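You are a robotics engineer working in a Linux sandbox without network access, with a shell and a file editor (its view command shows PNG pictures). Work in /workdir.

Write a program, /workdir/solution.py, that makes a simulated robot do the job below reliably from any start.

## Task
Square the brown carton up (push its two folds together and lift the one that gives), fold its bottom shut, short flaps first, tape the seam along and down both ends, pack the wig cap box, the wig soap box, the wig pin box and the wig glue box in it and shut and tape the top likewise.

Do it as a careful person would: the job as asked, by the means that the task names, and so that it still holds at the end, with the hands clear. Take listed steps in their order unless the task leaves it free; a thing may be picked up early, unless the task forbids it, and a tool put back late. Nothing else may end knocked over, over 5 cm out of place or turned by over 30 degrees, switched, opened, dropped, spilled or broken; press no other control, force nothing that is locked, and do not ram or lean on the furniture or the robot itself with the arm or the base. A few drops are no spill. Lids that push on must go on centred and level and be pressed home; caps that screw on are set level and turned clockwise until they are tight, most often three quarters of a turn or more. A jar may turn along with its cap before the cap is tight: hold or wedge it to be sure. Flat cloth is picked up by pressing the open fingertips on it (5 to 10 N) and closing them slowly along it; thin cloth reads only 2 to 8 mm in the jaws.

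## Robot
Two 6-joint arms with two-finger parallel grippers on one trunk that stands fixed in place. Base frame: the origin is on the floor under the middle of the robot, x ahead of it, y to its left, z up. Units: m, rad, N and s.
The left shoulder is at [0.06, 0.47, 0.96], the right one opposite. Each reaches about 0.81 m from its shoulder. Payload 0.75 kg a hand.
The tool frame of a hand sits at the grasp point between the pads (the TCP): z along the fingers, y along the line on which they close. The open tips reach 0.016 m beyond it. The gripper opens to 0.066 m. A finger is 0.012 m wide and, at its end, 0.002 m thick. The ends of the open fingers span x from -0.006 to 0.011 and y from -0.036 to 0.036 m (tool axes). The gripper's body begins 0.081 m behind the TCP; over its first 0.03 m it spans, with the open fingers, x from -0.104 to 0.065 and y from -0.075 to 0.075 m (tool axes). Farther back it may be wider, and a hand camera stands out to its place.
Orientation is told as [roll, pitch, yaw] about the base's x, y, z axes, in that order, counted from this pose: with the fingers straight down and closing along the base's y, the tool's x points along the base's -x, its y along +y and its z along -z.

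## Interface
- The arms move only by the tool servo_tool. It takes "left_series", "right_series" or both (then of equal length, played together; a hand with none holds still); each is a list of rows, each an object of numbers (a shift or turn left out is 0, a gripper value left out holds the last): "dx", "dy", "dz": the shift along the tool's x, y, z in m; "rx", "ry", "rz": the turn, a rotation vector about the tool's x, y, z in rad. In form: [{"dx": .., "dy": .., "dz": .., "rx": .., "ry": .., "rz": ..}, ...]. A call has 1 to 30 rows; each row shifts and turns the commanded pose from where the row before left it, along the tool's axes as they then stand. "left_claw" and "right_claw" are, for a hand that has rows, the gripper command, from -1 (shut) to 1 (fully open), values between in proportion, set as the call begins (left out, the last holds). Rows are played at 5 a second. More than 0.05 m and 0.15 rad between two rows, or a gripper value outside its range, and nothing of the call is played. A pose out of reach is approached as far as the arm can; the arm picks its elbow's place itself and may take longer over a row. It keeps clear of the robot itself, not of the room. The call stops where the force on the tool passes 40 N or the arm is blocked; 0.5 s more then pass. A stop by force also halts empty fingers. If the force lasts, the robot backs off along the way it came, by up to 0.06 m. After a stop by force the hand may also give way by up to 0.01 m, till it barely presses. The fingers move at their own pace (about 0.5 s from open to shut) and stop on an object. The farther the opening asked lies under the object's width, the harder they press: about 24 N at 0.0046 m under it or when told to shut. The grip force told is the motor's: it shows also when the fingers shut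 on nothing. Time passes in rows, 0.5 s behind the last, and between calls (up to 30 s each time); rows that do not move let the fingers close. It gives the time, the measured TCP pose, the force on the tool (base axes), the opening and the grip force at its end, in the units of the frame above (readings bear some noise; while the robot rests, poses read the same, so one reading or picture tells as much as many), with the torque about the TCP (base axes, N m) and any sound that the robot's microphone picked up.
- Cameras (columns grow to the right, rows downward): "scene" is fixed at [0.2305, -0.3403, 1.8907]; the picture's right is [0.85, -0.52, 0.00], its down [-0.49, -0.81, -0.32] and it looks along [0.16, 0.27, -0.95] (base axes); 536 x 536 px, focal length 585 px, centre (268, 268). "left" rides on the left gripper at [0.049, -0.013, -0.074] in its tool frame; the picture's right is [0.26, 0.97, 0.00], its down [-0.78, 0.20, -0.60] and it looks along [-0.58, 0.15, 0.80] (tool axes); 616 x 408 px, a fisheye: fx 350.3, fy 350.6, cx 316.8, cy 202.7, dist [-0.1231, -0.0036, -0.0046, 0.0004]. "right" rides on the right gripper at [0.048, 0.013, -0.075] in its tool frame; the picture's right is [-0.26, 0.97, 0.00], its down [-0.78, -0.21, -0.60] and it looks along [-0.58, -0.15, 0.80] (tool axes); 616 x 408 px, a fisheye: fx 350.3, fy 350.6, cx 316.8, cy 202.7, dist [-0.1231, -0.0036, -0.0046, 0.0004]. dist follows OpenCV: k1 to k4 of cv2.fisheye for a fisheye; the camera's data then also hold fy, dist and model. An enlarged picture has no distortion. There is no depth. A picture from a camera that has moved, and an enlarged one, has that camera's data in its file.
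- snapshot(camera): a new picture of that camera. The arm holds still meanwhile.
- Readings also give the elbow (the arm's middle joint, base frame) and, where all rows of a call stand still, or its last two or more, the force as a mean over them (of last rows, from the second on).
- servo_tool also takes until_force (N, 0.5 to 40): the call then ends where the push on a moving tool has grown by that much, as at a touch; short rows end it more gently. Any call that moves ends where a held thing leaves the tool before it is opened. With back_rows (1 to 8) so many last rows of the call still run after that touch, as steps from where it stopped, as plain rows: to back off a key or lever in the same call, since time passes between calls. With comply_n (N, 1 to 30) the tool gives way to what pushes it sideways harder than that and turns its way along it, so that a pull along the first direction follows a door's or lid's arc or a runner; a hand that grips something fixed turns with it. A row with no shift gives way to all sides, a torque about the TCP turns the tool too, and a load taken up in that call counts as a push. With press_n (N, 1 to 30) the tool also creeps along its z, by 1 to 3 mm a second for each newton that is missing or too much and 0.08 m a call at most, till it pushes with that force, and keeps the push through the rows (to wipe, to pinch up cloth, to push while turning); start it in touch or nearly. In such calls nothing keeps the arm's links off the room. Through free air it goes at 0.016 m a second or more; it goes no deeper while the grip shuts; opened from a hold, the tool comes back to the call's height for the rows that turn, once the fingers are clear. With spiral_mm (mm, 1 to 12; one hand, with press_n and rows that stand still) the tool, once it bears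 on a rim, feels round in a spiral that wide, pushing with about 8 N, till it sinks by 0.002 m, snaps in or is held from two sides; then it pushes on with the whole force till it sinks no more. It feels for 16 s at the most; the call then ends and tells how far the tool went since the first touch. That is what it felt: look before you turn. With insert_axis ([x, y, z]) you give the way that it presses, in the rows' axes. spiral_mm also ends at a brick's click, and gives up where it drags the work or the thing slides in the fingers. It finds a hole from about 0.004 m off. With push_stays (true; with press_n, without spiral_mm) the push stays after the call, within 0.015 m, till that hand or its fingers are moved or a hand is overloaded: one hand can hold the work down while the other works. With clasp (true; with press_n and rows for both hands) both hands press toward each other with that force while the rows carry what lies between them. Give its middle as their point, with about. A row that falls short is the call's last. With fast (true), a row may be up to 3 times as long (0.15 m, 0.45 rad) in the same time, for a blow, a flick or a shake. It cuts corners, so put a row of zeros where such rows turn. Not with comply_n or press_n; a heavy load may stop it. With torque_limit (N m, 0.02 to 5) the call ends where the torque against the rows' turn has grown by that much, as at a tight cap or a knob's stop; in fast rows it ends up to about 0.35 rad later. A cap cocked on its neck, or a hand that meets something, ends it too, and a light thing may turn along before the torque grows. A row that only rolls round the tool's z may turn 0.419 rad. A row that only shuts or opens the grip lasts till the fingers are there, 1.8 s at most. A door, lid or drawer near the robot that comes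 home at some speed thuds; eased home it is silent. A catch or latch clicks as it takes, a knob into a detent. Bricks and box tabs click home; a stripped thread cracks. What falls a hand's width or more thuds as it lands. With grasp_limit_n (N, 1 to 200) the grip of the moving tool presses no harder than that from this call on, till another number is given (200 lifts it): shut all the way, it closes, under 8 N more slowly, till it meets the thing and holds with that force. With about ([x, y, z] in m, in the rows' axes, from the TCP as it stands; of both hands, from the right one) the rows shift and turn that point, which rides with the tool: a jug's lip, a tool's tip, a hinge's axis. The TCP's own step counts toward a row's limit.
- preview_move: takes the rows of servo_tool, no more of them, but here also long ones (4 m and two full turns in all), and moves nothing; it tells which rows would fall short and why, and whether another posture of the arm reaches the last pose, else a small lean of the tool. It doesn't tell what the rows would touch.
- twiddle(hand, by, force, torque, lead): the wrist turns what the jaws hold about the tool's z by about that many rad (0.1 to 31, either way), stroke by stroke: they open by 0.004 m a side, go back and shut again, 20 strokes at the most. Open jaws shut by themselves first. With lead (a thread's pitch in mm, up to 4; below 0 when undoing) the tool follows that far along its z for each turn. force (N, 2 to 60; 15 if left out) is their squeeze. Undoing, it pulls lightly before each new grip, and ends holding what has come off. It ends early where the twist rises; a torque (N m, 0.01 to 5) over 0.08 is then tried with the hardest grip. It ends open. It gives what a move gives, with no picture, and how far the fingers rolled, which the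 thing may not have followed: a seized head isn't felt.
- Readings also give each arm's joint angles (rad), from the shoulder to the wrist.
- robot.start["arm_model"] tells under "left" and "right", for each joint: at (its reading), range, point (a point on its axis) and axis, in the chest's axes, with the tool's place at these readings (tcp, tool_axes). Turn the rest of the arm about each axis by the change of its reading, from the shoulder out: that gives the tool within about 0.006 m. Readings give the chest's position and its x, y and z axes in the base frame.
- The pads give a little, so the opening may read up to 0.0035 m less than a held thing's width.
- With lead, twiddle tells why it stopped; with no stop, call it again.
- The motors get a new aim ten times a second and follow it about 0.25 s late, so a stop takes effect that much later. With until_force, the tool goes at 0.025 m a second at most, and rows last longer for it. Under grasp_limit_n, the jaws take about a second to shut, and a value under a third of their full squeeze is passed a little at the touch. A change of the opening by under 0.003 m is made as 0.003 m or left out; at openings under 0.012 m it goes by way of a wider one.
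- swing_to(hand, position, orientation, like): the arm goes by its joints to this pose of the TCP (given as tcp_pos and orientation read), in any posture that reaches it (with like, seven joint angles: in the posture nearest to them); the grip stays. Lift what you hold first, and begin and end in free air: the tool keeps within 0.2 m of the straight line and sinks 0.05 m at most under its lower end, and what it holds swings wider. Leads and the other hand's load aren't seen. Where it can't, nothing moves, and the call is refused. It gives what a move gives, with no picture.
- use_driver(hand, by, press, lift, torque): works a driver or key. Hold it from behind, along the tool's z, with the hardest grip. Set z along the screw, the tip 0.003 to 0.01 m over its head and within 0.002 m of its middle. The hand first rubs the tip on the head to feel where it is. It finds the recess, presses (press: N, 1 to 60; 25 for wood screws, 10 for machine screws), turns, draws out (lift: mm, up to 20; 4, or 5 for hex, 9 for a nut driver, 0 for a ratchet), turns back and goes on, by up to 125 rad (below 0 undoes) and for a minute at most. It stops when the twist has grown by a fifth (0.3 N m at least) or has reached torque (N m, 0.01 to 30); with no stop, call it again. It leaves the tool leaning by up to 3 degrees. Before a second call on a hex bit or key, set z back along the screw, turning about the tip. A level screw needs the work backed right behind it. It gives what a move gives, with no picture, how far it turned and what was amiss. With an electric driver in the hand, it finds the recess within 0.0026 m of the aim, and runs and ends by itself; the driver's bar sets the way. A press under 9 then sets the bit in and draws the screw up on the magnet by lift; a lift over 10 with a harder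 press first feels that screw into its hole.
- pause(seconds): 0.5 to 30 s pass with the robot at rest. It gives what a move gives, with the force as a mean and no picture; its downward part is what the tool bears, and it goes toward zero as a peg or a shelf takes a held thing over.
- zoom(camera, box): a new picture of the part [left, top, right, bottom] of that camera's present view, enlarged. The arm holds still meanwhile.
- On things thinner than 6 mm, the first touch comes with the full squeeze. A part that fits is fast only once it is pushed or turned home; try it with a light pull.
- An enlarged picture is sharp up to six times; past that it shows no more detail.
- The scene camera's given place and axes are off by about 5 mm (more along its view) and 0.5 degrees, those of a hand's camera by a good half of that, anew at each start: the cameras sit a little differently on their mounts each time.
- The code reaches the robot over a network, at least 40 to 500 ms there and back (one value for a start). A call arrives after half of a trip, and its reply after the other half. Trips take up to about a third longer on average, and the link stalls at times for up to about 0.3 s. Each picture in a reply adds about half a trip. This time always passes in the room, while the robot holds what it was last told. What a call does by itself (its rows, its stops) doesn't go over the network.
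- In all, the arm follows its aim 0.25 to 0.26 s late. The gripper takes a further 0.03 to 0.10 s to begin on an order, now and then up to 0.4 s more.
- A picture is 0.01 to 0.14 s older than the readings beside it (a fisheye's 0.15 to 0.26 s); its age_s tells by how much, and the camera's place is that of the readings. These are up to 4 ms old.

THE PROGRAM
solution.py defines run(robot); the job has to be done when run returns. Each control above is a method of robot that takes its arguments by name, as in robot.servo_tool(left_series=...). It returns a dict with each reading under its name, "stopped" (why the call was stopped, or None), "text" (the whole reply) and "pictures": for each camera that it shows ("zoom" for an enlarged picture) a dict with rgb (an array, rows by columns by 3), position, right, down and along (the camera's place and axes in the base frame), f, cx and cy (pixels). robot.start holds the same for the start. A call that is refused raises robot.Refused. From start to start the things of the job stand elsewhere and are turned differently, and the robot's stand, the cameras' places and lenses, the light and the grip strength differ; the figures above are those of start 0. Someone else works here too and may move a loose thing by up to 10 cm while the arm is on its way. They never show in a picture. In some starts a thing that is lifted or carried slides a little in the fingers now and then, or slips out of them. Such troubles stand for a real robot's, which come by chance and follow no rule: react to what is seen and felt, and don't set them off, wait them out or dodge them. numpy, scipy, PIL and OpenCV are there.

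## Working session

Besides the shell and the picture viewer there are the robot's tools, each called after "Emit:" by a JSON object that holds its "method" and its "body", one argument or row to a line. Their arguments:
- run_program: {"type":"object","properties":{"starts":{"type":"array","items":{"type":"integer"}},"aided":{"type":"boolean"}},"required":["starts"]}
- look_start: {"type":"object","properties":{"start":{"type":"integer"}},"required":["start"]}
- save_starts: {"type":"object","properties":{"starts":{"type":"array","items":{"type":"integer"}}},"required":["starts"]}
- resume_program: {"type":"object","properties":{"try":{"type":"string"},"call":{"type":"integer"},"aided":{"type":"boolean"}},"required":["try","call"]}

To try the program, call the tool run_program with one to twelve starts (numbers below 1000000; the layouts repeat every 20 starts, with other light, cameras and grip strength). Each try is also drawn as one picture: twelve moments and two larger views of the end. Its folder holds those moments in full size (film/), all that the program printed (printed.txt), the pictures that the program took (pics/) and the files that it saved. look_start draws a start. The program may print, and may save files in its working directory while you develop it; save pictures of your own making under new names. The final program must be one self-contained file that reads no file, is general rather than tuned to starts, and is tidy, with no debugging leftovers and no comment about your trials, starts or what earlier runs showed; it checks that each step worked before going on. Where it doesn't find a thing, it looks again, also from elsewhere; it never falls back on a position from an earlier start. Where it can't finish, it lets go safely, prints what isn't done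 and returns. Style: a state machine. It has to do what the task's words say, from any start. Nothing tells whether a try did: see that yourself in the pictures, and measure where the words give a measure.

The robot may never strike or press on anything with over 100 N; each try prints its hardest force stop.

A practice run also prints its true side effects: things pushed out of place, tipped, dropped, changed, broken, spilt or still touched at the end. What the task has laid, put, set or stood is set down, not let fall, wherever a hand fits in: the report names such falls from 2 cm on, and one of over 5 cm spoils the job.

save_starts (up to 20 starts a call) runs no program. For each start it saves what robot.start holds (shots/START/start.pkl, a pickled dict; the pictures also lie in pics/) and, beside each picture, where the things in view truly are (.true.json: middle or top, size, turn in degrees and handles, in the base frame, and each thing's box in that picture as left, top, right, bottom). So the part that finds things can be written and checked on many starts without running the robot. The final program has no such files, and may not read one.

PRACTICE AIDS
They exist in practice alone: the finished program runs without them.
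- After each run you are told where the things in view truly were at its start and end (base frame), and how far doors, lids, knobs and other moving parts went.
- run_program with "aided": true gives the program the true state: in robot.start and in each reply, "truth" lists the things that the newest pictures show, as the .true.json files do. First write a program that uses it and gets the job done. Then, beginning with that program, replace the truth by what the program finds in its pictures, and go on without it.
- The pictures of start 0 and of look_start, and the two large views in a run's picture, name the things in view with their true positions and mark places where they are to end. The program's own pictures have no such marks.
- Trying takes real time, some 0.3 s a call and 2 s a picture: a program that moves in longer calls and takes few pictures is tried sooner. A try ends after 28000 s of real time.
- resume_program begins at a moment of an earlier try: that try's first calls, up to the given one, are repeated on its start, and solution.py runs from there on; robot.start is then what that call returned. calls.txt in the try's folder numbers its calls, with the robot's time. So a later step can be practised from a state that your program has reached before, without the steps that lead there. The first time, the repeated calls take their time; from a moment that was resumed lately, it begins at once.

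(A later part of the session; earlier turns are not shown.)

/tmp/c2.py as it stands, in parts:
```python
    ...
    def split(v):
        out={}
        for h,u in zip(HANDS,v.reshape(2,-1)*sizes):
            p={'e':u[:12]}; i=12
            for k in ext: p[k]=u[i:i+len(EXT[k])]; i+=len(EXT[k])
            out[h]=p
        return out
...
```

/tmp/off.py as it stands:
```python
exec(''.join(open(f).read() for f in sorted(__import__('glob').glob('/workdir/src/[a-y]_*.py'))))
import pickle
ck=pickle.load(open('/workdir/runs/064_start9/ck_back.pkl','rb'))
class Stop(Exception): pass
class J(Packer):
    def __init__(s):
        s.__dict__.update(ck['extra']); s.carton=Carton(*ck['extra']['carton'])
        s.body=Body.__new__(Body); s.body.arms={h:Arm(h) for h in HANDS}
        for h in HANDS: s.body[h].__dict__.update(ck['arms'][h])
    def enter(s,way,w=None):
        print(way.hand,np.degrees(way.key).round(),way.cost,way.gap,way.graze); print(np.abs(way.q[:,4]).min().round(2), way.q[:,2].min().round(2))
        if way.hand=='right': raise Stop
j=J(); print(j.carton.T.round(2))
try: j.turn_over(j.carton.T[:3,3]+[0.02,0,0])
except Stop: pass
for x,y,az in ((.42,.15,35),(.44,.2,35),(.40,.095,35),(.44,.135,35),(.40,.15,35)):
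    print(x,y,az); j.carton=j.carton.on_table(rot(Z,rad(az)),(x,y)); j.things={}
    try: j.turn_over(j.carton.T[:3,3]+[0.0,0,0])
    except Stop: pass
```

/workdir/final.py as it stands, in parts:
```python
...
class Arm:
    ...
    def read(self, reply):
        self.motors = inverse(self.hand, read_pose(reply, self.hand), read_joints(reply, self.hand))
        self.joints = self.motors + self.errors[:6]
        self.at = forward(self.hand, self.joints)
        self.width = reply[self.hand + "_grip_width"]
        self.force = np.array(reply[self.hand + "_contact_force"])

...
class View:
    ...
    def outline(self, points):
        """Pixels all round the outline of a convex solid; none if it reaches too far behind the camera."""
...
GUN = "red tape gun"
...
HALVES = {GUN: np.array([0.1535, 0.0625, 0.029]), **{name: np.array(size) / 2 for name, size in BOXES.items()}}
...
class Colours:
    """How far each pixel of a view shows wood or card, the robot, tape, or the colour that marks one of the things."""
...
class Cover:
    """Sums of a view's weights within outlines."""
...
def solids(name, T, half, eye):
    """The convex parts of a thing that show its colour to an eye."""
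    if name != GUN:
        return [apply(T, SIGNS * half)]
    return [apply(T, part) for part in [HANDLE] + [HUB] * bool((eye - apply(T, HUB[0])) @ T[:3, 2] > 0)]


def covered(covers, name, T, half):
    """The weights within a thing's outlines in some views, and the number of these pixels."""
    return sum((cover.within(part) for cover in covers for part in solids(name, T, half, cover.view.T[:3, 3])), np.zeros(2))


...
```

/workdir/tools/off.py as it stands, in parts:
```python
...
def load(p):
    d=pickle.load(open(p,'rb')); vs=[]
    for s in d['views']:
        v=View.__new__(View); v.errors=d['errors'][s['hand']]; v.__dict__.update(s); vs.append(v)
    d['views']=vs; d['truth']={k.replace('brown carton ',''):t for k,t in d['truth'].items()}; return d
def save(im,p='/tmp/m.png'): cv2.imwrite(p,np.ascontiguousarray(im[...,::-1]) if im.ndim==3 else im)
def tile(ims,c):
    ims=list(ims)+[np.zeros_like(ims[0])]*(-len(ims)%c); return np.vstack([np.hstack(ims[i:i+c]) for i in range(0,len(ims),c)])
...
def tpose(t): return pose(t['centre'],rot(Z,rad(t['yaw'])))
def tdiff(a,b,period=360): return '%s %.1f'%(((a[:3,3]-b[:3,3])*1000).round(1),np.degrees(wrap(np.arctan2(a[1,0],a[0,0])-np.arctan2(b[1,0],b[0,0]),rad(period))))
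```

```bash
cd /workdir; grep -E "^  \[|^      " runs/094_start9/log.txt | paste - - | sed 's/array//g; s/w0//g; s/  */ /g; s/ t[0-9]*\]/]/; s/lw=.*\[(/[(/' | cut -c1-170
```

```text
 [156] a5 L m -1,0,-1 R m -1,1,-3 | true 388,110,866 az33 ez 0,0,10 co93 fl 6,97,6,97	 bbf=5.9 btf=1.3 fbf=6.5 lbf=96.8 [([-13.7, 10.3, -3.4]), ([-14.2, -16.6, -2.1])]
 [157] a10 L m -1,1,-1 R m 1,-1,-4 | true 389,110,866 az33 ez 0,0,10 co93 fl 8,97,10,97	 bbf=8.5 btf=1.3 fbf=10.4 lbf=96.8 [([-13.6, 12. , -2.4]), ([-12.9, -18.7, -1.1])]
 [158] a15 L m -1,2,-3 R m 4,-3,-3 | true 389,110,866 az33 ez 0,0,10 co93 fl 11,97,14,96	 bbf=10.7 btf=1.3 fbf=14 lbf=96.8 [([-14.9, 13.7, -3. ]), ([-15. , -22.1, -1.5])]
 [159] a20 L m -1,3,-2 R m 7,-5,-4 | true 389,110,866 az33 ez 0,0,10 co93 fl 13,97,18,96	 bbf=12.7 btf=1.3 fbf=18.5 lbf=96.8 [([-15.3, 14.6, -2.6]), ([-14.3, -22.9, -1.8]
 [160] a25 L m 0,3,-3 R m 10,-7,-5 | true 389,111,866 az33 ez 0,0,10 co93 fl 14,97,25,96	 bbf=13.9 fbf=25.2 ftf=1.3 lbf=96.8 [([-14.9, 13.4, -1. ]), ([-13.1, -24.5, -0.8]
 [161] a30 L m -1,3,-4 R m 11,-8,-6 | true 387,113,866 az32 ez 0,0,10 co93 fl 15,97,33,95	 bbf=14.6 fbf=32.9 ftf=2.2 lbf=96.6 [([-16.2, 15. , -2.1]), ([ -6.3, -19. , 1.7]
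 [162] a35 L m 0,4,-6 R m 12,-9,-7 | true 385,116,866 az31 ez 0,0,10 co92 fl 15,96,42,95	 bbf=14.7 fbf=41.6 ftf=2.5 lbf=95.5 [([-15.8, 15. , -2.6]), ([-13. , -26.2, 0.1])
 [163] a40 L m 1,3,-5 R m 9,-7,-9 | true 379,125,866 az29 ez 0,0,10 co93 fl 11,94,53,95	 bbf=11.2 btf=-0.9 fbf=53 ftf=2.1 lbf=94.5 [([-15. , 14.2, -1.7]), ([-14.1, -23.9,
 [164] a45 L m 1,3,-5 R m 6,-5,-10 | true 375,133,866 az27 ez 0,0,10 co93 fl 8,94,61,95	 bbf=8.1 btf=-1 fbf=61.4 ftf=2.3 lbf=94.5 [([-13.6, 12.7, -1.7]), ([-14.4, -24. , 
 [165] a50 L m 1,1,-5 R m 5,-3,-11 | true 372,139,866 az26 ez 0,0,10 co93 fl 6,94,67,95	 bbf=6.4 btf=-1.1 fbf=66.7 ftf=3.7 lbf=94.5 [([-14.5, 13.1, -0.9]), ([-12.9, -21.6
 [166] a55 L m 1,2,-5 R m 7,-3,-12 | true 370,142,866 az26 ez 0,0,10 co93 fl 6,94,70,95	 bbf=5.6 btf=-1.1 fbf=70 ftf=3.4 lbf=94.5 [([-14.3, 13.1, -1.8]), ([-16.9, -24.4, 
 [167] a60 L m 0,1,-7 R m -4,2,-13 | true 362,154,866 az24 ez 0,0,10 co93 fl 1,94,34,95	 bbf=0.9 btf=-1.1 fbf=34.5 ftf=1.4 lbf=94.4 [([-13.5, 10. , -3.1]), ([-16.7, -20.2
 [168] a65 L m 0,1,-7 R m -3,2,-14 | true 361,155,866 az24 ez 0,0,10 co93 fl 1,94,34,95	 bbf=0.9 btf=-1.1 fbf=34.4 ftf=1.4 lbf=94.4 [([-11.4, 9.1, -1.7]), ([-11.5, -14.2,
 [169] a70 L m 0,1,-8 R m -2,2,-12 | true 360,157,866 az24 ez 0,0,10 co93 fl 1,94,34,95	 bbf=0.9 btf=-1.1 fbf=34.4 ftf=1.4 lbf=94.4 [([-13.9, 11.5, -3.4]), ([ -6.9, -10.6
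 [170] a75 L m 1,2,-8 R m -1,1,-12 | true 360,158,866 az24 ez 0,0,10 co93 fl 1,94,34,95	 bbf=0.9 btf=-1.1 fbf=34.4 ftf=1.4 lbf=94.4 [([-12. , 10. , -2.9]), ([-6.5, -8.8, 
 [171] a80 L m 0,1,-8 R m -2,1,-12 | true 360,159,866 az24 ez 0,0,10 co93 fl 1,94,34,95	 bbf=0.9 btf=-1.1 fbf=34.4 ftf=1.4 lbf=94.4 [([-12.7, 11.2, -2.6]), ([2.8, 2. , 6.
 [172] a85 L m -1,2,-8 R m -1,0,-13 | true 360,159,866 az24 ez 0,0,10 co93 fl 1,94,34,95	 bbf=0.9 btf=-1.1 fbf=34.4 ftf=1.5 lbf=94.4 [([-13.1, 10.9, -2.8]), ([5.3, 4.6, 5
 [173] a90 L m -3,3,-9 R m -1,-1,-14 | true 360,159,866 az24 ez 0,0,10 co93 fl 1,94,34,95	 bbf=0.9 btf=-1 fbf=34.4 ftf=1.5 lbf=94.4 [([-11.5, 10.1, -0.2]), ([3.6, 2.2, 5.
 ~~~~~^^	 ~~~~~~~~~~~~~~~~~~~~^^
```

```bash
cd /workdir
cat > /tmp/s.py <<'EOF'
exec(open('/workdir/tools/off.py').read())
import re
ims=[]
for f in sorted(glob.glob('/workdir/runs/093_start*/v_*_*.pkl')):
    if 'look' in f or 'held' in f: continue
    d=load(f); v=d['views'][0]; name=d['name_']; t=d['truth'].get(name)
    if v.T[2,3]>0.93 or t is None: continue
    T=tpose(t); cov=[Cover(Colours(v),name)]; half=HALVES[name]
    w,p=covered(cov,name,T,half); w2,p2=covered(cov,name,d['T'],half)
    print(f.split('/')[-2][4:],f.split('/')[-1][2:-4],'true q %.2f w %d | fit q %.2f w %d'%(w/(p+300),w,w2/(p2+300),w2),tdiff(d['T'],T,180),'tilt',t.get('tilt'))
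    if len(ims)<6 and (len(ims)<1 or name!=GUN):
        im=v.rgb.copy()
        for P,c in ((T,(0,255,0)),(d['T'],(0,0,255))):
            for part in solids(name,P,half,v.T[:3,3]):
                r=v.outline(part)
                if len(r): cv2.polylines(im,[r.astype(np.int32)],True,c,1)
        ims.append(im)
save(cv2.resize(tile(ims,3),None,fx=.75,fy=.75,interpolation=cv2.INTER_AREA))
EOF
python3 /tmp/s.py
```

```text
start0 149_tape true q 0.57 w 11969 | fit q 0.62 w 12819 [13.   4.5  0. ] 1.5 tilt 0
start0 168_tape true q 0.56 w 11497 | fit q 0.62 w 12470 [13.5  3.5  0. ] 1.0 tilt 0
start0 187_tape true q 0.59 w 12076 | fit q 0.62 w 12642 [8.5 4.  0. ] 1.5 tilt 0
start0 206_tape true q 0.57 w 11666 | fit q 0.61 w 12394 [12.5  4.5  0. ] 1.5 tilt 0
start0 225_tape true q 0.58 w 12023 | fit q 0.62 w 12692 [13.  4.  0.] 1.5 tilt 0
start13 154_tape true q 0.62 w 13017 | fit q 0.71 w 15308 [10.  1.  0.] -0.5 tilt 0
start13 313_cap true q 0.24 w 9168 | fit q 0.25 w 9580 [-0.5  0.5  0. ] 0.0 tilt 0
start13 337_soap true q 0.70 w 26446 | fit q 0.70 w 26575 [0.  0.5 0. ] -0.5 tilt 0
start13 362_pin true q 0.56 w 16108 | fit q 0.56 w 16333 [-0.5  0.   0. ] -1.0 tilt 0
start13 390_glue true q 0.45 w 11484 | fit q 0.47 w 11735 [-1.  -1.5  0. ] 0.0 tilt 0
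start13 424_glue true q 0.65 w 42307 | fit q 0.80 w 29445 [ 25.5   9.  -33. ] 28.0 tilt 0
start13 462_glue true q 0.67 w 32109 | fit q 0.72 w 20861 [  6.5   2.  -34. ] 29.0 tilt 0
start13 501_glue true q 0.60 w 29672 | fit q 0.50 w 19310 [ 16.  -8. -34.] 71.5 tilt 0
start13 598_glue true q 0.72 w 33384 | fit q 0.76 w 20690 [  2.  11. -34.] 46.5 tilt 0
start2 151_tape true q 0.50 w 8479 | fit q 0.68 w 11757 [-14.   6.   0.] 0.5 tilt 0
start2 172_tape true q 0.53 w 10517 | fit q 0.71 w 14375 [1.5 7.  0. ] 1.0 tilt 0
start2 192_tape true q 0.52 w 10324 | fit q 0.71 w 14331 [-5.  7.  0.] 1.0 tilt 0
start2 304_tape true q 0.53 w 10245 | fit q 0.70 w 14033 [-10.5   7.    0. ] 1.0 tilt 0
start2 484_cap true q 0.36 w 13129 | fit q 0.47 w 17466 [-5.5  4.   0. ] 0.5 tilt 0
start2 508_soap true q 0.59 w 21107 | fit q 0.70 w 25867 [-6.   5.5  0. ] 0.5 tilt 0
start2 533_pin true q 0.41 w 11574 | fit q 0.48 w 14105 [-5.  7.  0.] 0.5 tilt 0
start2 558_glue true q 0.16 w 3886 | fit q 0.27 w 7008 [-6.  7.  0.] 0.5 tilt 0
start2 592_glue true q 0.53 w 17570 | fit q 0.77 w 16107 [ 16.   37.5 -41. ] 21.0 tilt 13
start2 673_glue true q 0.41 w 19949 | fit q 0.60 w 16594 [  0.  13. -34.] 21.5 tilt 0
start2 708_glue true q 0.30 w 9827 | fit q 0.47 w 13743 [-45.    6.5 -33. ] 21.0 tilt 0
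start2 729_glue true q 0.18 w 4878 | fit q 0.29 w 5419 [ 13.5  31.5 -32. ] 52.5 tilt 1
start2 763_glue true q 0.51 w 10364 | fit q 0.65 w 11138 [ 13.5   9.  -43. ] 1.0 tilt 14
start2 784_glue true q 0.45 w 11568 | fit q 0.58 w 8258 [ 38.5  10.5 -34. ] 88.5 tilt 0
```

View /tmp/m.png

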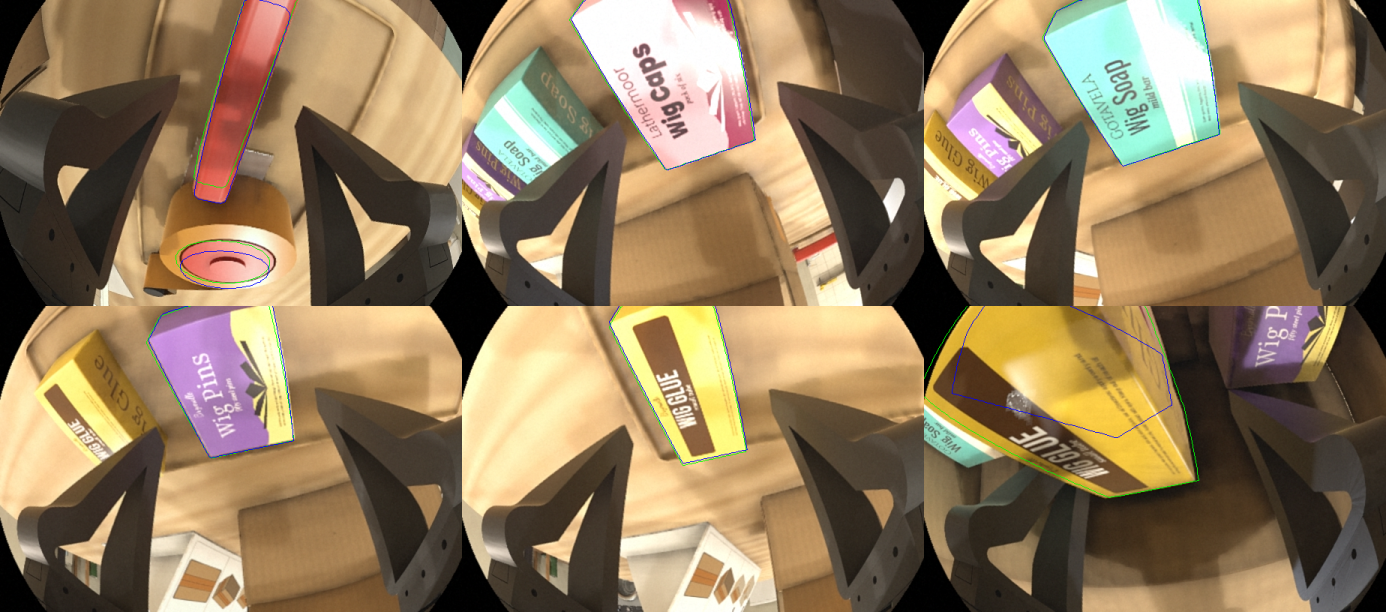

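```bash
cd /workdir && wc -l src/*.py && ls
```

```text
   140 src/a_base.py
   206 src/b_arms.py
    82 src/c_carton.py
   180 src/d_plan.py
   147 src/e_eyes.py
   141 src/f_edges.py
   115 src/g_colours.py
   102 src/m_hands.py
   147 src/m_survey.py
   159 src/n_square.py
   125 src/p_flaps.py
   269 src/q_tape.py
   208 src/r_pack.py
   182 src/s_job.py
  2203 total
exp
final.py
keep
pics
runs
shots
solution.py
src
start0
tools
```

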